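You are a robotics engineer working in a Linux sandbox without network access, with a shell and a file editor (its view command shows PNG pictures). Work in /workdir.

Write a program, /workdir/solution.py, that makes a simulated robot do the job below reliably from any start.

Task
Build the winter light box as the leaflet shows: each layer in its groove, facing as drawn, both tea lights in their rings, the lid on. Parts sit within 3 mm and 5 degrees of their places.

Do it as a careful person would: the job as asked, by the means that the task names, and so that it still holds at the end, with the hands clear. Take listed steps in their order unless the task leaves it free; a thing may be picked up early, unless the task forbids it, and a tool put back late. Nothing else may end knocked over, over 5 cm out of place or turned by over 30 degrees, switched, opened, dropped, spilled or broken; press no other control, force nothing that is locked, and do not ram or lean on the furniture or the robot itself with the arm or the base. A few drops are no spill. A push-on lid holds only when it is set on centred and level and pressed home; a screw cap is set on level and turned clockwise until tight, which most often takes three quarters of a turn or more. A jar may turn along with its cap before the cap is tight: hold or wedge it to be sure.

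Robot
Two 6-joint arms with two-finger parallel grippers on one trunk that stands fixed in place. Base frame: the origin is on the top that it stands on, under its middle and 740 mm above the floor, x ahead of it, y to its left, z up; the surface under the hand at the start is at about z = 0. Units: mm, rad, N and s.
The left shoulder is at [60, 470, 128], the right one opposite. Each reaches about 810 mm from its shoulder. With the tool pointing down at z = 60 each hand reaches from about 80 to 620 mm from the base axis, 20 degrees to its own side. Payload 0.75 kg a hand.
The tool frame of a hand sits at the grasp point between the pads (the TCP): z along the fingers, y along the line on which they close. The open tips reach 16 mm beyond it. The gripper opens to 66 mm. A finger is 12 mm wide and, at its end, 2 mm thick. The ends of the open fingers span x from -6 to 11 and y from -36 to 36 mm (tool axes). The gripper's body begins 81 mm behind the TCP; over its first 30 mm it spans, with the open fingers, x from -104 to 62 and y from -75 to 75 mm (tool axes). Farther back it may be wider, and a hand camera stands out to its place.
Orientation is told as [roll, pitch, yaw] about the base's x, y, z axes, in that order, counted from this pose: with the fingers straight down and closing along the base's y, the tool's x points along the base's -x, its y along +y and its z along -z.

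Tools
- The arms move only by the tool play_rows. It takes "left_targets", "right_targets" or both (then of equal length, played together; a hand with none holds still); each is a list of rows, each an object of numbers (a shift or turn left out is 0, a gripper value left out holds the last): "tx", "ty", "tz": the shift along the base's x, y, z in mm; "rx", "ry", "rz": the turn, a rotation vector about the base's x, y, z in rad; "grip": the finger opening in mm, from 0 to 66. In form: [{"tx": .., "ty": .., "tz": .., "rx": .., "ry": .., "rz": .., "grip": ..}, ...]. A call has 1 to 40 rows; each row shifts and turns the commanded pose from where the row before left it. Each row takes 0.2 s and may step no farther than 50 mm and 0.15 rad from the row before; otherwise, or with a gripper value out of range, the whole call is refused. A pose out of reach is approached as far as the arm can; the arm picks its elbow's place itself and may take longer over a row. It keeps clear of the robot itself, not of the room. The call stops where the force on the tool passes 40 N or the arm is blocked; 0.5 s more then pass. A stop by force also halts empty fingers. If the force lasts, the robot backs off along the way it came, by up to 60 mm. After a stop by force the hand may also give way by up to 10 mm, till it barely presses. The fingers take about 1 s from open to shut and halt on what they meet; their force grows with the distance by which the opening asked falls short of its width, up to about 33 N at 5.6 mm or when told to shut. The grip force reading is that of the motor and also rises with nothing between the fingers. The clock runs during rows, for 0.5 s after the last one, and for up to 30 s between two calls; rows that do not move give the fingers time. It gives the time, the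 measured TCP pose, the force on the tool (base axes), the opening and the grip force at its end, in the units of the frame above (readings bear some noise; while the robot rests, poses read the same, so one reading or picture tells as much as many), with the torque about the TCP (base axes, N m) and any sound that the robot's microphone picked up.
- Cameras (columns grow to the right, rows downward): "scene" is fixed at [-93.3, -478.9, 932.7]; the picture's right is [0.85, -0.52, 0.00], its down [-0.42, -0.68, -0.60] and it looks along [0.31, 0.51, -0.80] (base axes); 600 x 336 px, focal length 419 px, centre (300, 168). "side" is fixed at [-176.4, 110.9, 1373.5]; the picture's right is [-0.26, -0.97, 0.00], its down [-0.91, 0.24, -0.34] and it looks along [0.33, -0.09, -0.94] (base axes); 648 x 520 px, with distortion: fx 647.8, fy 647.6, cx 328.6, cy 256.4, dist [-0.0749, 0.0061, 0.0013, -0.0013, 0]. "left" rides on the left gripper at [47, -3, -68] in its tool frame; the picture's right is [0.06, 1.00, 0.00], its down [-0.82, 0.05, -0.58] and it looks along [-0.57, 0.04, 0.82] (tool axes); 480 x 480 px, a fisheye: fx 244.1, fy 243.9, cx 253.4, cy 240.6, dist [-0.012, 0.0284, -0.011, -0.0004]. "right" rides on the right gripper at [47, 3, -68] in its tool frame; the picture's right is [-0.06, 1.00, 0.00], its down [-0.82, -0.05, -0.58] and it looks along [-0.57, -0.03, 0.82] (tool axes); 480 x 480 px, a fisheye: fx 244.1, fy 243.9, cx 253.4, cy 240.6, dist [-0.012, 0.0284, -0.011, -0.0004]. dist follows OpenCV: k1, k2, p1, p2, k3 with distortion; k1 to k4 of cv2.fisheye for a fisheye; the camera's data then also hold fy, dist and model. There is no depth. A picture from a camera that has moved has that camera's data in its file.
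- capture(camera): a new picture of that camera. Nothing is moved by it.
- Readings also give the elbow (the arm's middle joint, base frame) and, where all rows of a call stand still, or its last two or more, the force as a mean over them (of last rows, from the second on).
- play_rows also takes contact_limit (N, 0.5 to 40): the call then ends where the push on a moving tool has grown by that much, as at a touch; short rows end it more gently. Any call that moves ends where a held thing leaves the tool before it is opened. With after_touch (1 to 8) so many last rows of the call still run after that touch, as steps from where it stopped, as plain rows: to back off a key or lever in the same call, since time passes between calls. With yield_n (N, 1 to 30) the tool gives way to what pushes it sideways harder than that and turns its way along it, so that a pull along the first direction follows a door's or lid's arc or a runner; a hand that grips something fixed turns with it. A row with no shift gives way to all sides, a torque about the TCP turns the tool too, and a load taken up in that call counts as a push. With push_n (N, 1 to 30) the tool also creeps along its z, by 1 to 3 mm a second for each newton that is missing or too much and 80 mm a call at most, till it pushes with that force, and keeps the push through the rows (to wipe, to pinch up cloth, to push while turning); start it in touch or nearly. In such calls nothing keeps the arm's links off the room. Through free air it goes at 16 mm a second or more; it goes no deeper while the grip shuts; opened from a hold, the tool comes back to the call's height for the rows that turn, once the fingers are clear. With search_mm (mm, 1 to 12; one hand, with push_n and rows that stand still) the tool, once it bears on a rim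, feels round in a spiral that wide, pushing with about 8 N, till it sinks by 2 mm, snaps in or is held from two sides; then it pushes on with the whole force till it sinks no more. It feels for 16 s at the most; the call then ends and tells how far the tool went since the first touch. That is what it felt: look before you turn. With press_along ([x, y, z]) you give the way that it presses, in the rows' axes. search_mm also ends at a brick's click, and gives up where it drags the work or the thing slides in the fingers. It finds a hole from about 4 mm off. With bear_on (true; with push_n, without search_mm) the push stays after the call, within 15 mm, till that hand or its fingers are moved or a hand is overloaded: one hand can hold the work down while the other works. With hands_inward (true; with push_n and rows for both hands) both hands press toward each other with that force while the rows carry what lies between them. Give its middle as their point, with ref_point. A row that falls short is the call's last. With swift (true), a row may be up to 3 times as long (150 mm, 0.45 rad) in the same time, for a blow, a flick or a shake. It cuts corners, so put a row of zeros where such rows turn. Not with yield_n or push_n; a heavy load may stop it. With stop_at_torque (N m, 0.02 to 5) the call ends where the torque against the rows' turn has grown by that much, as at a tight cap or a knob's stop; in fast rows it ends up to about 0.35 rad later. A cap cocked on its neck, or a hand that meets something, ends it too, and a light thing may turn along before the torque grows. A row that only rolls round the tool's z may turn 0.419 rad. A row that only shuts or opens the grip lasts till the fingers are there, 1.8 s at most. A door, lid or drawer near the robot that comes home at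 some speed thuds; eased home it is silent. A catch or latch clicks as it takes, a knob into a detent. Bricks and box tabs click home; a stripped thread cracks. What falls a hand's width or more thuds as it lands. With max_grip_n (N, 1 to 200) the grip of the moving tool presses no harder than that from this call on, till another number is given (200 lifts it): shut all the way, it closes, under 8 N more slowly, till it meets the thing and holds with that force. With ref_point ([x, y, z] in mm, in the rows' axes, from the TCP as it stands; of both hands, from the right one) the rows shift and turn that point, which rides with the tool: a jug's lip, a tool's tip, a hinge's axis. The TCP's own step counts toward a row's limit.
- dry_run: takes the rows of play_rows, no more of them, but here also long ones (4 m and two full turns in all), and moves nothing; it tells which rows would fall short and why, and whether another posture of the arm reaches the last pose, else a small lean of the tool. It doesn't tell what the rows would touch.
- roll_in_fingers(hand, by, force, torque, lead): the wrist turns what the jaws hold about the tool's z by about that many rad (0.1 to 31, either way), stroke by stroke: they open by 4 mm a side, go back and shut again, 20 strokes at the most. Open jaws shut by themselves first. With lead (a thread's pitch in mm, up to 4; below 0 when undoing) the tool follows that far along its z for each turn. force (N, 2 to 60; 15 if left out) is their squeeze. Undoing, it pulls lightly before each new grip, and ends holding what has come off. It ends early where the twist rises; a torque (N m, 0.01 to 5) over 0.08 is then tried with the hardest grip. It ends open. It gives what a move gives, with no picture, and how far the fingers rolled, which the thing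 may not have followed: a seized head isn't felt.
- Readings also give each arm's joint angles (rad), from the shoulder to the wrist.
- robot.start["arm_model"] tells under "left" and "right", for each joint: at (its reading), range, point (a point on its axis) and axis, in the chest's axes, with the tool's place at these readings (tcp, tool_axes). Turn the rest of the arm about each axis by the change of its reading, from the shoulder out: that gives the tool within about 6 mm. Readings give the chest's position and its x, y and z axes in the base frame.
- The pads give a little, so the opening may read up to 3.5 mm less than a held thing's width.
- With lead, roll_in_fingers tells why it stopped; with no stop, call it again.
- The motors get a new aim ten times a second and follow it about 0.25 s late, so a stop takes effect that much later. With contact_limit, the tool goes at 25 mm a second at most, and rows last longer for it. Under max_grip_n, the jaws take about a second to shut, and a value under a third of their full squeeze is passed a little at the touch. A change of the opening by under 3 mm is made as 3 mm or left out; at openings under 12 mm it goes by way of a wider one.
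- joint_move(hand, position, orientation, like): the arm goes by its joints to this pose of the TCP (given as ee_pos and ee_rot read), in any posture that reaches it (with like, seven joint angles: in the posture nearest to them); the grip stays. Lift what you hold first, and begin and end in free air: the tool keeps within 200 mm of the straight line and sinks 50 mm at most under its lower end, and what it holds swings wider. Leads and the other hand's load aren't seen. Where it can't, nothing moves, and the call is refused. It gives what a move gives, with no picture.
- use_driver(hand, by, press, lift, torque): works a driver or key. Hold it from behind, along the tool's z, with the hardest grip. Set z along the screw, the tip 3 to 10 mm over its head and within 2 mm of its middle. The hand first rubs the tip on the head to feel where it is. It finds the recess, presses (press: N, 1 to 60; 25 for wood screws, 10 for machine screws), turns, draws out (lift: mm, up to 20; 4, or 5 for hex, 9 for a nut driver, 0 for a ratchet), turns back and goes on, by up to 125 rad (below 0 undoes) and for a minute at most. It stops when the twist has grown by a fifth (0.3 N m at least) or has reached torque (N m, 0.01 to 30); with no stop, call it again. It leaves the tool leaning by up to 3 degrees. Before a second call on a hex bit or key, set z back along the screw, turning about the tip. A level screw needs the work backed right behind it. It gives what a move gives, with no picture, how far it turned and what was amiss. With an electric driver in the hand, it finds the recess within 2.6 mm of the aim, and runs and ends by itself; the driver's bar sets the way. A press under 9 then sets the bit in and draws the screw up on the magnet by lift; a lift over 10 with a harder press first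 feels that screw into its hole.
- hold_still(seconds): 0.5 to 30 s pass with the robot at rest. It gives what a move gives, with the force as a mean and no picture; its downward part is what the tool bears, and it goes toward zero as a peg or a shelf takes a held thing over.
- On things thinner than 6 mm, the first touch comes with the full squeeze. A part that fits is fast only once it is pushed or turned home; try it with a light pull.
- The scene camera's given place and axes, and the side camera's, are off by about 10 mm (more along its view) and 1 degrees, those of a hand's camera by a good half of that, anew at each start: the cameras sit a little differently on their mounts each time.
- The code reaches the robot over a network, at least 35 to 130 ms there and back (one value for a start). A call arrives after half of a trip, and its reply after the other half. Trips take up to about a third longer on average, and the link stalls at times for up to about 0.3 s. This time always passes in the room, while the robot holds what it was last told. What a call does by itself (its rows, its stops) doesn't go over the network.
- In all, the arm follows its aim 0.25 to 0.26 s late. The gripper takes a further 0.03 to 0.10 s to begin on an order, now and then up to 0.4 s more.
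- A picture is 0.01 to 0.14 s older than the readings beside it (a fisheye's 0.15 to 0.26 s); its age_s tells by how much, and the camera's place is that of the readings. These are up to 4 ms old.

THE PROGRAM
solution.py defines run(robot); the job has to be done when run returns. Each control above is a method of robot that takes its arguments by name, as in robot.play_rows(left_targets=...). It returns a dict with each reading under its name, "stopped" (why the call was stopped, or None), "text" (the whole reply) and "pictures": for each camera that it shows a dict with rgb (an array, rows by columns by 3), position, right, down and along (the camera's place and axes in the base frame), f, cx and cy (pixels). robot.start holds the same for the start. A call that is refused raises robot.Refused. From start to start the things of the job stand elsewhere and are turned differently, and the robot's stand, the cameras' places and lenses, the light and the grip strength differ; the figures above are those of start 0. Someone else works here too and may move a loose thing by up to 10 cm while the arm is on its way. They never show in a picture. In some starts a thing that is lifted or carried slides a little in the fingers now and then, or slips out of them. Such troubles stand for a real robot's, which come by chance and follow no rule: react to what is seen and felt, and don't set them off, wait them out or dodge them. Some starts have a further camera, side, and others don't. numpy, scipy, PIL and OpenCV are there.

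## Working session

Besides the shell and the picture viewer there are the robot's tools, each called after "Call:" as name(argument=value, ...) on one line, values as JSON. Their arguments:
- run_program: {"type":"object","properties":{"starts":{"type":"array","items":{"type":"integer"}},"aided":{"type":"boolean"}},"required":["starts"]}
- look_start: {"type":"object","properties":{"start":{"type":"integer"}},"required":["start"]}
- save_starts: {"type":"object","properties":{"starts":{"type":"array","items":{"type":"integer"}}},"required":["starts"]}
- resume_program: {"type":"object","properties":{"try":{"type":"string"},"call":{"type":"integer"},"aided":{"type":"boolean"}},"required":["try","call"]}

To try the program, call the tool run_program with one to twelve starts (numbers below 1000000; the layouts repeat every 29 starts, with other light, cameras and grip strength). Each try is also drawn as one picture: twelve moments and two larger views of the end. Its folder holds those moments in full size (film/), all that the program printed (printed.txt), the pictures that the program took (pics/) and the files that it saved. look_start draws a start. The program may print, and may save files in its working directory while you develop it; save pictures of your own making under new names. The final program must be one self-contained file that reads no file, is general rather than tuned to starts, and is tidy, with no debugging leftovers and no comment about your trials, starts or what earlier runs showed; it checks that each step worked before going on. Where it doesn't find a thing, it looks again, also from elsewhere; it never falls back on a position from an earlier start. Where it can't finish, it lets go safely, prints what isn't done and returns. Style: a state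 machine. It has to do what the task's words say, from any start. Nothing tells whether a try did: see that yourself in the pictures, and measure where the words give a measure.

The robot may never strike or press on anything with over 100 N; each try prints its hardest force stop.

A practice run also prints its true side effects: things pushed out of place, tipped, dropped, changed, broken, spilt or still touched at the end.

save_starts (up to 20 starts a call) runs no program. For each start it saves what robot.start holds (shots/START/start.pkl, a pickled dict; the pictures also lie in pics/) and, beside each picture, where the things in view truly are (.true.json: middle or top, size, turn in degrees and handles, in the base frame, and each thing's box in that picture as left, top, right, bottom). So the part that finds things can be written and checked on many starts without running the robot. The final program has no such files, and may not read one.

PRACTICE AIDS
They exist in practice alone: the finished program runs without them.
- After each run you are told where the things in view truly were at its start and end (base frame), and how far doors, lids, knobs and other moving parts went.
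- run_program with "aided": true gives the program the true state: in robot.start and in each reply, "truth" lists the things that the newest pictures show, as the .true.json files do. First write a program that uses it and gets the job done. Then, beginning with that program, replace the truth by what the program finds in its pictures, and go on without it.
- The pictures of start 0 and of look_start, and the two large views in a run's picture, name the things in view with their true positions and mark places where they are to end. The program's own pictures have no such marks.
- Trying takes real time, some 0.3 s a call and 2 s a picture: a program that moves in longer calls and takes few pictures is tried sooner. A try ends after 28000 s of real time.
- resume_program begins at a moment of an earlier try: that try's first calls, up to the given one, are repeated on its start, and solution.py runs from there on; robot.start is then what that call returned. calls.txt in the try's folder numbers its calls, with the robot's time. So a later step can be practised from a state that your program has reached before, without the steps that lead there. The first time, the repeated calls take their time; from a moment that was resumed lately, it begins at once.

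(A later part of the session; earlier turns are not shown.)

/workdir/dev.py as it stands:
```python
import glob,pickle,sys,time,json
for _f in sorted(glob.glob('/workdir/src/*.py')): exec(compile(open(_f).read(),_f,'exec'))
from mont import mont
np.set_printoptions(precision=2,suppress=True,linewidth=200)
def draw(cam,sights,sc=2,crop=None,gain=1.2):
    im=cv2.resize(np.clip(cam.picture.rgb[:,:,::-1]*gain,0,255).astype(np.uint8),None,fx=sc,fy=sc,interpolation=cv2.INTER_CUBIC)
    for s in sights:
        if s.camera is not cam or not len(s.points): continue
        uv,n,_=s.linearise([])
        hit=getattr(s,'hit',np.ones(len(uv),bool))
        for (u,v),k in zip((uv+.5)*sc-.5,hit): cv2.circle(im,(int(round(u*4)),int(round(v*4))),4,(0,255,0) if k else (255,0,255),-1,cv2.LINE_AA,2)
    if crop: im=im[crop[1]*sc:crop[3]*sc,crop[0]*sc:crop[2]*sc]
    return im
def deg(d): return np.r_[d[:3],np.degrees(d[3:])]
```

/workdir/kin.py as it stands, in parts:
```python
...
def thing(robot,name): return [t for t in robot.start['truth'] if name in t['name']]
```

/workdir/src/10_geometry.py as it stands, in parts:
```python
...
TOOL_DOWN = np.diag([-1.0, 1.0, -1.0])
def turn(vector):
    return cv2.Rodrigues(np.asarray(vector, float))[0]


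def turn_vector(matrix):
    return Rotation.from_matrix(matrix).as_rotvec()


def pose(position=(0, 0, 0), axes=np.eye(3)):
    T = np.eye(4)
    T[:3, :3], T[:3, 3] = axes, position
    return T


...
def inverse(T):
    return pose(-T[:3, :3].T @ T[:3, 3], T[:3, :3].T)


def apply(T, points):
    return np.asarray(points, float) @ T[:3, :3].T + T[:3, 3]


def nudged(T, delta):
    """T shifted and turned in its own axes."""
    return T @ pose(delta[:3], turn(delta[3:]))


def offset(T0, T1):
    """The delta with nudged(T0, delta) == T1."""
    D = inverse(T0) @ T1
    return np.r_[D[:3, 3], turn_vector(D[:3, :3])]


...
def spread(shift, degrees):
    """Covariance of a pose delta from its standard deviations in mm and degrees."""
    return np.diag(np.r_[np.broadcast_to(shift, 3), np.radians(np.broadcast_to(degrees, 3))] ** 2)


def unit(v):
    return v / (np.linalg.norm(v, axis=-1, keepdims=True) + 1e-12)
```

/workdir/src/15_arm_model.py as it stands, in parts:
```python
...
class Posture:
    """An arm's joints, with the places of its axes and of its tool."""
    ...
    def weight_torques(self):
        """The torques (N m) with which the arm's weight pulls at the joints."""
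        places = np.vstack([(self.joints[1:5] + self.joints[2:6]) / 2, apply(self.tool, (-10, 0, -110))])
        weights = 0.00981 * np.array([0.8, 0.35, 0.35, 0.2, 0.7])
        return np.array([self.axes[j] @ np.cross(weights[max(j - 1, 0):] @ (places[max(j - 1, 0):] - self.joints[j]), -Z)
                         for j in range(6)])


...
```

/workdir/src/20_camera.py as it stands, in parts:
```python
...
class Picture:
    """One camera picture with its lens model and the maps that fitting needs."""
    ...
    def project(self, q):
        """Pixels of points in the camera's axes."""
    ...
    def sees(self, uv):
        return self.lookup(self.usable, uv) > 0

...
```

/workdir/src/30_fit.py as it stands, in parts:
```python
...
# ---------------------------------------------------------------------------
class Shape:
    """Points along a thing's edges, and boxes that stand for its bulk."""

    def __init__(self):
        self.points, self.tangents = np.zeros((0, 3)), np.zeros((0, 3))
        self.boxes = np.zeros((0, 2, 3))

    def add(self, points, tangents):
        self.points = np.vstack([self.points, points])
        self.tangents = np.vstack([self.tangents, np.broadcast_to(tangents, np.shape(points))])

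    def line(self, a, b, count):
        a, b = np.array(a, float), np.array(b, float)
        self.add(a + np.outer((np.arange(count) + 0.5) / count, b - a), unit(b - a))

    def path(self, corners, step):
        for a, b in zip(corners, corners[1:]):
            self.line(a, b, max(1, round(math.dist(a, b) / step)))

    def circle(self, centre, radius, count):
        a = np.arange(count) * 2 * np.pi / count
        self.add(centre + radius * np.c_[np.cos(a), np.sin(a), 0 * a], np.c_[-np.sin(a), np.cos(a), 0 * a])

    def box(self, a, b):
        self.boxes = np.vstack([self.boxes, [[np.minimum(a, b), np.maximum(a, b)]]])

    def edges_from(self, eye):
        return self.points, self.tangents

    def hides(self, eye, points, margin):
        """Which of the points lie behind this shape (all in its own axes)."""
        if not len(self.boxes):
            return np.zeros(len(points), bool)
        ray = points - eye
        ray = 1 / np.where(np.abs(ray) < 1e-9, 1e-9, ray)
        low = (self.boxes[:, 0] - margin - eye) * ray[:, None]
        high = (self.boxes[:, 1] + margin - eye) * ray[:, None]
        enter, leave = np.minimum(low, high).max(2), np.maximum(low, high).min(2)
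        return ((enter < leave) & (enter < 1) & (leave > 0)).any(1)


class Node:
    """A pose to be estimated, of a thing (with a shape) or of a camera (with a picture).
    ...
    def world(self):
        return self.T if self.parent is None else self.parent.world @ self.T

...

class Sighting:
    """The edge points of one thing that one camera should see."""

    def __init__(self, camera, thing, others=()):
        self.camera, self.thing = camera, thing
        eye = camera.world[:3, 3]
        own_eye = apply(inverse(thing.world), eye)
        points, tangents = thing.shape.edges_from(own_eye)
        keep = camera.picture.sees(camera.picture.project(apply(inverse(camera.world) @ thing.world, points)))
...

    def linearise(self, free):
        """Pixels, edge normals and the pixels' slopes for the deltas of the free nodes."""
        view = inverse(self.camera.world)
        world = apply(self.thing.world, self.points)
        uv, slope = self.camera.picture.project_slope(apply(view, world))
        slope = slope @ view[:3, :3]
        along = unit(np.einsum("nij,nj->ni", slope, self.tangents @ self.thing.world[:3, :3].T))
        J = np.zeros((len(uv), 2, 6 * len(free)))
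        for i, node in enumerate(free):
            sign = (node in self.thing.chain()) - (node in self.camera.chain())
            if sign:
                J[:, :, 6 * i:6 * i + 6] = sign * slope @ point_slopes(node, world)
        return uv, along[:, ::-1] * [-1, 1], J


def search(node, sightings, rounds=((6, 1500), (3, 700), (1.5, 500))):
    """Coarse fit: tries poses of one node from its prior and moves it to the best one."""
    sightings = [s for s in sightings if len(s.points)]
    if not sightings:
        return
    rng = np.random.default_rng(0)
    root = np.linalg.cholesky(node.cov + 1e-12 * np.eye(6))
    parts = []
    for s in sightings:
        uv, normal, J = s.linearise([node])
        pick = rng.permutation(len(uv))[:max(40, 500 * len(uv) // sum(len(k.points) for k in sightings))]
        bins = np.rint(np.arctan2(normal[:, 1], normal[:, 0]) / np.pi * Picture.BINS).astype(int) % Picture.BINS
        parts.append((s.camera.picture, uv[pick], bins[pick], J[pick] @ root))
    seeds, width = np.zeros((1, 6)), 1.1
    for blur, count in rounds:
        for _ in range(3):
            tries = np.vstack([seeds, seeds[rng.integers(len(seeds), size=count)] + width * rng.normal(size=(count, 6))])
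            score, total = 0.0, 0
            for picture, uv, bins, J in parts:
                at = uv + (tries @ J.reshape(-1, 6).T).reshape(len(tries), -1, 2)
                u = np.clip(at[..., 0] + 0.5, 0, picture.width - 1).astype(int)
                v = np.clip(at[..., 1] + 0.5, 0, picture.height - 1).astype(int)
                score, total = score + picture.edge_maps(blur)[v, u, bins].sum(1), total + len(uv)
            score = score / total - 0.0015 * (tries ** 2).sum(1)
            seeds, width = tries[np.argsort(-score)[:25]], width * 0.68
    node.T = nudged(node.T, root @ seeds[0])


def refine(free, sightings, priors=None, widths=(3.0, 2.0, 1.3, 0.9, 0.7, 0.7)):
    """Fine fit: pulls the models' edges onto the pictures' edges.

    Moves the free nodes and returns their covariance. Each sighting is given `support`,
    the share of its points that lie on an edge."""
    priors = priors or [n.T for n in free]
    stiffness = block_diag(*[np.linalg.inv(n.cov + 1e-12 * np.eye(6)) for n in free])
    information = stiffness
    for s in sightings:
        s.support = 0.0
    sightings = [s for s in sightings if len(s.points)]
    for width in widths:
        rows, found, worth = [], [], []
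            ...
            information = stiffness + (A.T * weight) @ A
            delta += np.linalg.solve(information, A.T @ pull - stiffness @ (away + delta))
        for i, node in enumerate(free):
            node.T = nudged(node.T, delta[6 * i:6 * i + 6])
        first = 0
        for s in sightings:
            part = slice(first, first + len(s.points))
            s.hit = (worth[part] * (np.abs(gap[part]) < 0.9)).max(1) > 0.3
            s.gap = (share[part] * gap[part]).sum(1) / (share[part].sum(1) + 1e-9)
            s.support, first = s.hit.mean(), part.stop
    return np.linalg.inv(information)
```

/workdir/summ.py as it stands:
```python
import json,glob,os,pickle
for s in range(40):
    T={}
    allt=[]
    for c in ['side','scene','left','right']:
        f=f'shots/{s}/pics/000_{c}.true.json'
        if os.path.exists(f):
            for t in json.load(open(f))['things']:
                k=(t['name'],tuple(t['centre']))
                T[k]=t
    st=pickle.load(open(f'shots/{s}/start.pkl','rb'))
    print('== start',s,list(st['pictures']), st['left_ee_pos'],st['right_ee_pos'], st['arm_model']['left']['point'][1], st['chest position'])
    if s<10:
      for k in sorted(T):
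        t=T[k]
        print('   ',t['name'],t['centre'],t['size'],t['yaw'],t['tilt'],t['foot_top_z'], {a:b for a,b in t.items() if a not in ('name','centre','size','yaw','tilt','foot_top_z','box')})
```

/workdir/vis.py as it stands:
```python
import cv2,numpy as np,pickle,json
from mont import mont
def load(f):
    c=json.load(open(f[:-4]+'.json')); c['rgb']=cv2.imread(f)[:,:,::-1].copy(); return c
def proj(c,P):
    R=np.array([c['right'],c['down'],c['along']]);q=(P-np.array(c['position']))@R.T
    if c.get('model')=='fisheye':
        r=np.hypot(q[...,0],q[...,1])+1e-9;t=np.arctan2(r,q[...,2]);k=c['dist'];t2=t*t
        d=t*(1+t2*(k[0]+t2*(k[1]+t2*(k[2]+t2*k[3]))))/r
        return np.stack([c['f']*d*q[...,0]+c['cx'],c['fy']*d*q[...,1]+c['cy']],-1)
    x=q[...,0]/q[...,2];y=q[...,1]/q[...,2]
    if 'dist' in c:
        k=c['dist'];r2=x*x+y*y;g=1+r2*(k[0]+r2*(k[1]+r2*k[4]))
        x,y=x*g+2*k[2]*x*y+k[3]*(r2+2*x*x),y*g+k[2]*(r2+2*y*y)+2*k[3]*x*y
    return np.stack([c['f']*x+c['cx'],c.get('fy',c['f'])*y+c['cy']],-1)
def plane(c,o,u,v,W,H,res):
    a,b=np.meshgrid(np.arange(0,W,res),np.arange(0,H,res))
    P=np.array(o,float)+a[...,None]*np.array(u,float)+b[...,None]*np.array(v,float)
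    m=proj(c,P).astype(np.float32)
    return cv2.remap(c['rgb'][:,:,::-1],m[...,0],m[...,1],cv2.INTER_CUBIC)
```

```bash
cd /workdir && mkdir -p old && cp -r src old/src_v0 && mv t[0-9]*.py ba.py summ.py vis.py old/ && cat > src/00_head.py <<'E'
"""Builds the winter light box: two tea lights, seven layers and the lid.

The hand cameras do all the measuring. Wire models of the kit are fitted to their pictures,
which tells where the hands, the case and the held part are. One hand works while the other
watches from the side. A state machine (class Builder) takes each part through the same steps.

Lengths are in mm. The kit's frame and the case's frame have their origin on the table under
the middle of the case, with x toward the leaflet.
"""
import math
from enum import Enum, auto

import cv2
import numpy as np
from scipy.linalg import block_diag
from scipy.optimize import linear_sum_assignment
from scipy.spatial.transform import Rotation

BOARD_TOP, CASE_FLOOR, RING_TOP, CASE_TOP = 6.0, 13.4, 18.5, 107.0
STANDS = [(3, 200), (53, 200), (103, 200), (153, 200), (53, -200), (103, -200), (153, -200)]
GROOVES = [7.0 - 13 * i for i in range(7)]
GROOVE_WIDTH = 3.8
RINGS = [(54.0, 34.0), (54.0, -34.0)]
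LAYER_ORDER = ["blue", "purple", "teal", "green", "brown", "white", "red"]
LID_SEAT = (-32.0, 0.0, 97.0)


class Setback(Exception):
    """A step did not work out."""
E
python - <<'E'
s=open('/workdir/src/30_fit.py').read()
a=s.index('class Shape:');b=s.index('    def hides(')
s=s[:a]+'''class Shape:
    """Points along a thing's edges, and boxes that stand for its bulk."""

    def __init__(self):
        self.points, self.tangents = np.zeros((0, 3)), np.zeros((0, 3))
        self.faces = np.zeros((0, 2, 3))
        self.boxes = np.zeros((0, 2, 3))
        self.rounds = []

    def add(self, points, tangents, faces=0.0):
        self.points = np.vstack([self.points, points])
        self.tangents = np.vstack([self.tangents, np.broadcast_to(tangents, (len(points), 3))])
        self.faces = np.vstack([self.faces, np.broadcast_to(faces, (len(points), 2, 3))])

    def line(self, a, b, step, faces=0.0):
        """A straight edge; faces are the normals of the two faces at it, each times its width."""
        a, b = np.array(a, float), np.array(b, float)
        count = max(1, round(math.dist(a, b) / step))
        self.add(a + np.outer((np.arange(count) + 0.5) / count, b - a), unit(b - a), faces)

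    def path(self, corners, step):
        for a, b in zip(corners, corners[1:]):
            self.line(a, b, step)

    def circle(self, centre, radius, count):
        a = np.arange(count) * 2 * np.pi / count
        self.add(centre + radius * np.c_[np.cos(a), np.sin(a), 0 * a], np.c_[-np.sin(a), np.cos(a), 0 * a])

    def box(self, a, b):
        self.boxes = np.vstack([self.boxes, [[np.minimum(a, b), np.maximum(a, b)]]])

    def block(self, a, b, step):
        """A box with its twelve edges."""
        self.box(a, b)
        middle, half = np.add(a, b) / 2, np.diag(np.abs(np.subtract(b, a)) / 2)
        for along, u, v in (np.roll(half, k, 0) for k in range(3)):
            for i, j in ((1, 1), (1, -1), (-1, 1), (-1, -1)):
                faces = 2 * np.array([i * unit(u) * v.sum(), j * unit(v) * u.sum()])
                self.line(middle + i * u + j * v - along, middle + i * u + j * v + along, step, faces)

    def turned(self, profile, count):
        """A convex body about the z axis, from (radius, height) pairs; only its outline shows."""
        a = np.arange(72) * 2 * np.pi / 72
        self.rounds.append((np.vstack([np.c_[r * np.cos(a), r * np.sin(a), z + 0 * a] for r, z in profile]), count))

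    def edges_from(self, eye):
        """The edge points, and their directions, that can be told apart from this place."""
        back = eye - self.points
        widths = np.einsum("nij,nj->ni", self.faces, back) / (back * back).sum(1, keepdims=True)
        keep = (widths.min(1) <= 0) & (widths.max(1) >= 0) | (widths.min(1) > 0.012)
        points, tangents = [self.points[keep]], [self.tangents[keep]]
        for vertices, count in self.rounds:
            rays = unit(vertices - eye)
            ahead = unit(rays.mean(0))
            right = unit(np.cross(ahead, (0.36, 0.48, 0.8)))
            flat = rays @ np.c_[right, np.cross(ahead, right)] / np.maximum(rays @ ahead, 0.02)[:, None]
            ring = vertices[cv2.convexHull((1000 * flat).astype(np.float32), returnPoints=False).ravel()]
            sides = np.roll(ring, -1, 0) - ring
            lengths = np.linalg.norm(sides, axis=1)
            ends = np.cumsum(lengths)
            at = (np.arange(count) + 0.5) / count * ends[-1]
            side = np.searchsorted(ends, at)
            tangents.append(unit(sides)[side])
            points.append(ring[side] + tangents[-1] * (at - ends[side] + lengths[side])[:, None])
        return np.vstack(points), np.vstack(tangents)

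'''+s[b:]
a=s.index('class Sighting:');b=s.index('    def linearise(')
s=s[:a]+'''def in_view(camera, thing, points, others):
    """Which points of a thing (in its own axes) the camera can see, and their pixels."""
    eye = camera.world[:3, 3]
    uv = camera.picture.project(apply(inverse(camera.world) @ thing.world, points))
    keep = camera.picture.sees(uv)
    for other in [thing] + [o for o in others if o is not thing]:
        if keep.any():
            into = inverse(other.world)
            keep[keep] = ~other.shape.hides(apply(into, eye), apply(into @ thing.world, points[keep]), -0.15)
    return keep, uv


class Sighting:
    """The edge points of one thing that one camera should see."""

    def __init__(self, camera, thing, others=()):
        self.camera, self.thing = camera, thing
        eye = apply(inverse(thing.world), camera.world[:3, 3])
        points, tangents = thing.shape.edges_from(eye)
        keep, uv = in_view(camera, thing, points, others)
        keep = np.flatnonzero(keep & (np.linalg.norm(np.cross(tangents, unit(points - eye)), axis=1) > 0.15))
        keep = keep[np.unique(uv[keep] // 3 @ (1, 1000), return_index=True)[1]]
        self.points, self.tangents = points[keep], tangents[keep]
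        self.hit = np.zeros(len(keep), bool)

'''+s[b:]
s=s.replace('''    for s in sightings:
        s.support = 0.0
''','').replace('''            s.gap = (share[part] * gap[part]).sum(1) / (share[part].sum(1) + 1e-9)
            s.support, first = s.hit.mean(), part.stop
''','''            first = part.stop
''').replace('''Each sighting is given `support`,
    the share of its points that lie on an edge."""''','''Each sighting's `hit` then tells which of
    its points lie on an edge."""''')
s+='''

def support(sightings, things):
    """The share of these things' edge points that were found in the pictures."""
    hits = [s.hit for s in sightings if s.thing in things]
    return sum(h.sum() for h in hits) / max(sum(map(len, hits)), 25)
'''
open('/workdir/src/30_fit.py','w').write(s)
E
cat > src/40_shapes.py <<'E'
# ---------------------------------------------------------------------------
# Shapes of the kit's parts and of the robot
# ---------------------------------------------------------------------------
def kit_shape():
    s = Shape()
    s.path([(x, y, BOARD_TOP) for x, y in ((-107, -330), (-107, 330), (192.5, 330), (192.5, -330), (-107, -330))], 12)
    for x, y in STANDS:
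        for k in (1, -1):
            s.block((x + 2.05 * k, y - 44.9, 0), (x + 9.85 * k, y + 44.9, 21.75), 9)
    above = s.points[:, 2] >= BOARD_TOP
    s.points, s.tangents, s.faces = s.points[above], s.tangents[above], s.faces[above]
    return s


def case_shape():
    s = Shape()
    s.box((-80, -70, BOARD_TOP), (80, 70, CASE_FLOOR))
    s.line((-80, -58, CASE_FLOOR), (-80, 58, CASE_FLOOR), 6)
    s.line((80, -70, CASE_FLOOR), (80, 70, CASE_FLOOR), 6)
    flanks = [-80] + [x + k * GROOVE_WIDTH / 2 for x in sorted(GROOVES) for k in (-1, 1)] + [16]
    for k in (1, -1):
        outside, bottom, face = 70 * k, 64 * k, 58.5 * k
        s.box((-80, face, CASE_FLOOR), (16, outside, CASE_TOP - 4))
        s.box((-80, bottom, CASE_FLOOR), (16, outside, CASE_TOP))
        s.line((18, outside, CASE_FLOOR), (80, outside, CASE_FLOOR), 5)
        s.line((-80, outside, CASE_TOP), (16, outside, CASE_TOP), 4)
        for x in (-80, 16):
            s.line((x, outside, CASE_FLOOR), (x, outside, CASE_TOP), 6)
            s.line((x, face, CASE_FLOOR), (x, face, CASE_TOP - 4), 6)
            s.line((x, outside, CASE_TOP), (x, bottom, CASE_TOP), 3)
        for a, b in zip(flanks[::2], flanks[1::2]):
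            s.path([(a + 2, bottom, CASE_TOP), (a + 2, face, CASE_TOP),
                    (b - 2, face, CASE_TOP), (b - 2, bottom, CASE_TOP)], 2.7)
        for x in flanks[1:-1]:
            s.line((x, face, CASE_FLOOR + 5), (x, face, CASE_TOP - 5), 12)
        for x in GROOVES:
            s.line((x - 2.5, bottom, CASE_TOP), (x + 2.5, bottom, CASE_TOP), 2.5)
    for x, y in RINGS:
        for radius in (19.9, 23.4):
            s.circle(np.array([x, y, RING_TOP]), radius, 24)
    return s


def layer_shape():
    s = Shape()
    s.block((-1.45, -62.85, -45.85), (1.45, 62.85, 45.85), 2.5)
    return s


def light_shape():
    s = Shape()
    s.turned([(18.75, 0), (18.75, 17.7)], 70)
    s.circle(17.7 * Z, 18.75, 50)
    s.turned([(2.6, 17.7), (4.45, 24.2), (1, 37)], 24)
    s.box((-17, -8, 0), (17, 8, 17.5))
    s.box((-8, -17, 0), (8, 17, 17.5))
    s.box((-2, -2, 17), (2, 2, 31))
    return s


def lid_shape():
    s = Shape()
    s.block((-51.8, -73.7, 0), (51.8, 73.7, 12.75), 3)
    s.turned([(6.9, 18.2), (10.6, 20.7), (10.6, 32.8), (7.4, 34.8), (0.1, 36)], 40)
    s.box((-7, -7, 12), (7, 7, 34))
    return s


def boxes_shape(*boxes):
    s = Shape()
    for a, b in boxes:
        s.box(a, b)
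    return s


def finger_points(opening, *edges):
    """Edges of one finger, measured from its pad, as pairs of end points on both fingers."""
    return [(np.array(edges) + Y * opening / 2) * (1, k, 1) for k in (1, -1)]


def finger_shape(opening):
    """The finger edges that the hand's own camera sees."""
    s = Shape()
    for edges in finger_points(opening, ((6, 0.02, 17.79), (-1, -0.07, 17.63)), ((-2.94, 0.15, 15), (-27.39, 7.03, -52)),
                               ((8.12, 2.59, 16), (16.45, 21.1, -26)), ((-1.49, 2.68, -8), (-16.76, 6.93, -50))):
        for (a, b), step in zip(edges, (1.2, 3, 2.3, 4.5)):
            s.line(a, b, step)
    return s


def finger_hulls(opening):
    """Points around the bulk of each finger."""
    share = np.linspace(0, 1, 7)[:, None, None]
    return [(edges[:, 0] * (1 - share) + edges[:, 1] * share).reshape(-1, 3)
            for edges in finger_points(opening, ((-2, 0, 17.7), (-29, 7.4, -56)), ((7.7, 0, 17.7), (22, 7.4, -56)),
                                       ((-2, 2, 17.7), (-29, 32, -56)), ((7.8, 2, 17.7), (22, 34, -56)))]


def hand_shape():
    """The hand behind its fingers: rail, camera, housing and wrist."""
    s = Shape()
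    s.block((-30, -77, -108), (28, 77, -78), 12)
    s.block((28, -11, -94), (66, 11, -62), 12)
    s.block((-108, -32, -150), (-30, 32, -100), 14)
    s.block((-33, -33, -230), (33, 33, -108), 22)
    s.line((0, -77, -78), (0, 77, -78), 12)
    return s


KIT, CASE, LAYER, LIGHT, LID, HAND = kit_shape(), case_shape(), layer_shape(), light_shape(), lid_shape(), hand_shape()
LEAFLET = boxes_shape(((0, -245, 0), (80, 245, 295)))
LEAFLET_POSE = pose((207, 0, 0), turn(Y * math.radians(25)))
TRUNK = boxes_shape(((-120, -45, 0), (40, 45, 900)), *[((60 - r, y - r, 0), (60 + r, y + r, top))
                                                       for y in (470, -470) for r, top in ((90, 25), (55, 190))])
LINK = boxes_shape(((-42, -42, -40), (42, 42, 340)))
E
cat > src/50_arm.py <<'E'
# ---------------------------------------------------------------------------
# Moving an arm
# ---------------------------------------------------------------------------
JOINT_READING_NOISE = 0.0006
SAG = np.array([0.0, 0.0028, 0.0028, 0.004, 0.004, 0.0])
FRICTION = np.array([0.004, 0.002, 0.003, 0.002, 0.002, 0.002])
FRICTION_UNDER_LOAD = np.array([0.0, 0.0012, 0.001, 0.0, 0.0, 0.0])
BRISK, CALM, GENTLE = 34.0, 14.0, 4.0
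WIDE_OPEN = 66.0


class Calibration:
    """Learns from pictures how far the true tool lies from the one that is read.

    A Gaussian process: offsets of the joints and of the shoulder, give under the arm's weight,
    and a rest that varies smoothly with the posture."""
    JOINTS = np.array([0.015, 0.02, 0.02, 0.04, 0.04, 0.04])
    BASE = np.array([6.0, 6.0, 3.0, 0.005, 0.005, 0.015])
    REST = spread(1.3, 0.2)

    def __init__(self):
        self.samples = []
        self.last_miss = np.zeros(6)

    def features(self, posture):
        slopes, back = posture.slopes(), posture.tool[:3, :3].T
        lever = np.cross(np.eye(3), posture.tool[:3, 3] - 250 * X).T
        base = np.block([[back, back @ lever], [np.zeros((3, 3)), back]])
        return np.hstack([slopes * self.JOINTS, slopes * posture.weight_torques() * 0.002, base * self.BASE])

    def likeness(self, q, width=0.55):
        return np.exp(-0.5 * (((self.q - q) / width) ** 2).sum(-1))

    def reading_noise(self, posture):
        slopes = posture.slopes() * JOINT_READING_NOISE
        return slopes @ slopes.T + spread(0.2, 0.03)

    def learn(self, posture, T, cov):
        error = offset(posture.tool, T)
        self.samples = [s for s in self.samples if np.abs(s[0] - posture.q).max() > 0.04][-59:]
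        self.samples.append((posture.q, error, self.features(posture), cov + self.reading_noise(posture)))
        self.q, errors, features, noise = map(np.array, zip(*self.samples))
        self.F = np.vstack(features)
        self.K = np.linalg.inv(self.F @ self.F.T + np.kron(self.likeness(self.q[:, None]), self.REST) + block_diag(*noise))
        self.weights = self.K @ errors.ravel()
        self.last_miss = np.zeros(6)
        self.last_miss = error - self.error(posture)

    def error(self, posture):
        if not self.samples:
            return np.zeros(6)
        return (self.features(posture) @ (self.F.T @ self.weights)
                + self.REST @ (self.likeness(posture.q) @ self.weights.reshape(-1, 6))
                + self.last_miss * self.likeness(posture.q, 0.25)[-1])

    def doubt(self, posture):
        F = self.features(posture)
        cov = F @ F.T + self.REST
        if self.samples:
            shared = F @ self.F.T + np.kron(self.likeness(posture.q), self.REST)
            cov = cov - shared @ self.K @ shared.T
        return 1.5 * cov + self.reading_noise(posture) + spread(0.8, 0.15)


class Arm:
    """One arm with its hand and camera. Poses given to it are true poses, not readings."""

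    def __init__(self, robot, name):
        self.robot, self.name, self.side = robot, name, 1 if name == "left" else -1
        self.calibration = Calibration()
        self.hand = Node(np.eye(4), shape=HAND)
        self.slack = np.zeros(6)
        self.held = None
        self.read(robot.start)
        self.mount = inverse(self.hand.T) @ Picture(robot.start["pictures"][name]).stated

    def read(self, reply):
        self.posture = Posture(self.side, np.array(reply[self.name + "_joint angles"])[JOINT_READINGS])
        self.opening = reply[self.name + "_opening"]
        self.hand.T = self.tool_at(self.posture)

    def tool_at(self, posture):
        return nudged(posture.tool, self.calibration.error(posture))

    def joints_for(self, T, margin=0.0):
        """The joint readings at which the tool is truly at T, or None."""
        error = self.calibration.error(self.posture)
        for passes in (2, 1, 0):
            q = joints_for(self.side, T @ inverse(nudged(np.eye(4), error)), 0.0 if passes else margin)
            if q is None or not passes:
                return q
            error = self.calibration.error(Posture(self.side, q))

    def play(self, rows, **options):
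        for first in range(0, len(rows), 40):
            reply = self.robot.play_rows(**{self.name + "_targets": rows[first:first + 40]}, **options)
            self.read(reply)
            if reply["stopped"]:
                self.slack = np.zeros(6)
                raise Setback(f"the {self.name} arm stopped: {reply['stopped']}")

    def command_for(self, q, slack):
        """The command that holds the joints at q against their weight and friction."""
        load = Posture(self.side, q).weight_torques()
        friction = FRICTION + FRICTION_UNDER_LOAD * np.abs(load)
        return Posture(self.side, q - SAG * load + friction * slack).tool, friction

    def follow(self, path, pace):
        """Moves along a list of joint angles, easing in and out, at most `pace` mm a row.

        The slack tells where each joint stands in the band that its friction leaves it."""
        path = np.vstack([self.posture.q, path])
        tools = [Posture(self.side, q).tool for q in path]
        way = np.cumsum([0.0] + [effort(a, b) + 1e-6 for a, b in zip(tools, tools[1:])])
        time = np.linspace(0, 1, math.ceil(1.5 * way[-1] / pace) + 2)[1:]
        rows, last, (command, friction) = [], path[0], self.command_for(path[0], self.slack)
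        for at in way[-1] * time * time * (3 - 2 * time):
            q = np.array([np.interp(at, way, joint) for joint in path.T])
            self.slack, last = np.clip(self.slack + (q - last) / 0.0004, -1, 1), q
            before, (command, friction) = command, self.command_for(q, self.slack)
            step = np.r_[command[:3, 3] - before[:3, 3], turn_vector(command[:3, :3] @ before[:3, :3].T)]
            parts = math.ceil(effort(before, command) / 36 + 1e-6)
            rows += [dict(zip(("tx", "ty", "tz", "rx", "ry", "rz"), (step / parts).tolist()))] * parts
        self.play(rows + [{}])
        miss = last - self.posture.q
        self.slack = np.clip(self.slack + (miss - np.clip(miss, -0.0009, 0.0009)) / friction, -1, 1)

    def swing(self, q, pace=BRISK):
        self.follow(np.linspace(self.posture.q, q, 16)[1:], pace)

    def glide(self, T, pace=CALM):
        """Moves the tool to T in a straight line."""
        count = math.ceil(effort(self.hand.T, T) / 12 + 1e-6)
        delta = offset(self.hand.T, T)
        path = [self.joints_for(nudged(self.hand.T, delta * (i + 1) / count)) for i in range(count)]
        if any(q is None for q in path) or np.abs(np.diff([self.posture.q] + path, axis=0)).max() > 0.5:
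            raise Setback(f"the {self.name} arm cannot reach there")
        self.follow(path, pace)

    def settle(self, T, within):
        """Glides to T, and again while the readings show that the tool is not there."""
        for _ in range(4):
            self.glide(T, CALM if effort(self.hand.T, T) > 20 else GENTLE)
            if math.dist(self.hand.T[:3, 3], T[:3, 3]) < within:
                break

    def grip(self, opening, **options):
        self.play([{"grip": float(opening)}, {}, {}], **options)

    def capture(self):
        return Picture(self.robot.capture(camera=self.name)["pictures"][self.name])

    def find_mount(self):
        """Finds where the camera really sits from how it sees the fingers, wide and half open."""
        mount = Node(self.mount, spread(5, 0.6))
        views = []
        for opening in (24.0, WIDE_OPEN):
            self.grip(opening)
            views.append((Node(np.eye(4), picture=self.capture(), parent=mount),
                          Node(np.eye(4), shape=finger_shape(self.opening))))
        search(mount, [Sighting(*view) for view in views])
        sightings = [Sighting(*view) for view in views]
        refine([mount], sightings, [self.mount])
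        self.mount = mount.T
        return support(sightings, [fingers for _, fingers in views])

    def eye(self):
        """Takes a picture, with the fingers masked out, as a node that rides on the hand."""
        picture = self.capture()
        mask = np.zeros_like(picture.usable)
        for hull in finger_hulls(self.opening):
            uv = picture.project(apply(inverse(self.mount), hull))
            cv2.fillConvexPoly(mask, cv2.convexHull(np.rint(uv).astype(np.int32)), 1)
        picture.usable[cv2.dilate(mask, np.ones((5, 5), np.uint8)) > 0] = 0
        self.hand.cov = self.calibration.doubt(self.posture)
        return Node(self.mount, picture=picture, parent=self.hand)

    def links(self):
        """The upper arm and the forearm as things to keep clear of."""
        joints, across = self.posture.joints, self.posture.axes[1]
        return [Node(pose(a, np.c_[np.cross(across, unit(b - a)), across, unit(b - a)]), shape=LINK)
                for a, b in ((joints[1], joints[2]), (joints[2], joints[4]))]
E
cat >> src/10_geometry.py <<'E'


def effort(T0, T1):
    """The size of a move in mm, with a turn counted as the way of a point 250 mm out."""
    delta = offset(T0, T1)
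    return max(np.linalg.norm(delta[:3]), 250 * np.linalg.norm(delta[3:]))


def raised(T, height):
    return pose(Z * height) @ T


def tool_axes(yaw, tilt):
    """The tool facing `yaw` degrees from ahead, its fingers `tilt` degrees forward from straight down."""
    return turn(Z * math.radians(yaw)) @ turn(Y * math.radians(-tilt)) @ TOOL_DOWN
E
python -c "
from dev import *
print(len(KIT.points),len(CASE.points),len(LAYER.points),len(HAND.points))
q=np.array([.5,.2,1.5,.3,1.2,.4]);print(joints_for(1,Posture(1,q).tool),joints_for(-1,Posture(-1,q).tool))
t=time.time()
for i in range(1000): Posture(1,q)
print(time.time()-t)
c=Calibration();P=Posture(1,q);t=time.time()
for i in range(1000): c.features(P)
print(time.time()-t)
"
```

```text
524 658 352 233
[0.5 0.2 1.5 0.3 1.2 0.4] [0.5 0.2 1.5 0.3 1.2 0.4]
0.07330822944641113
0.2004239559173584
```

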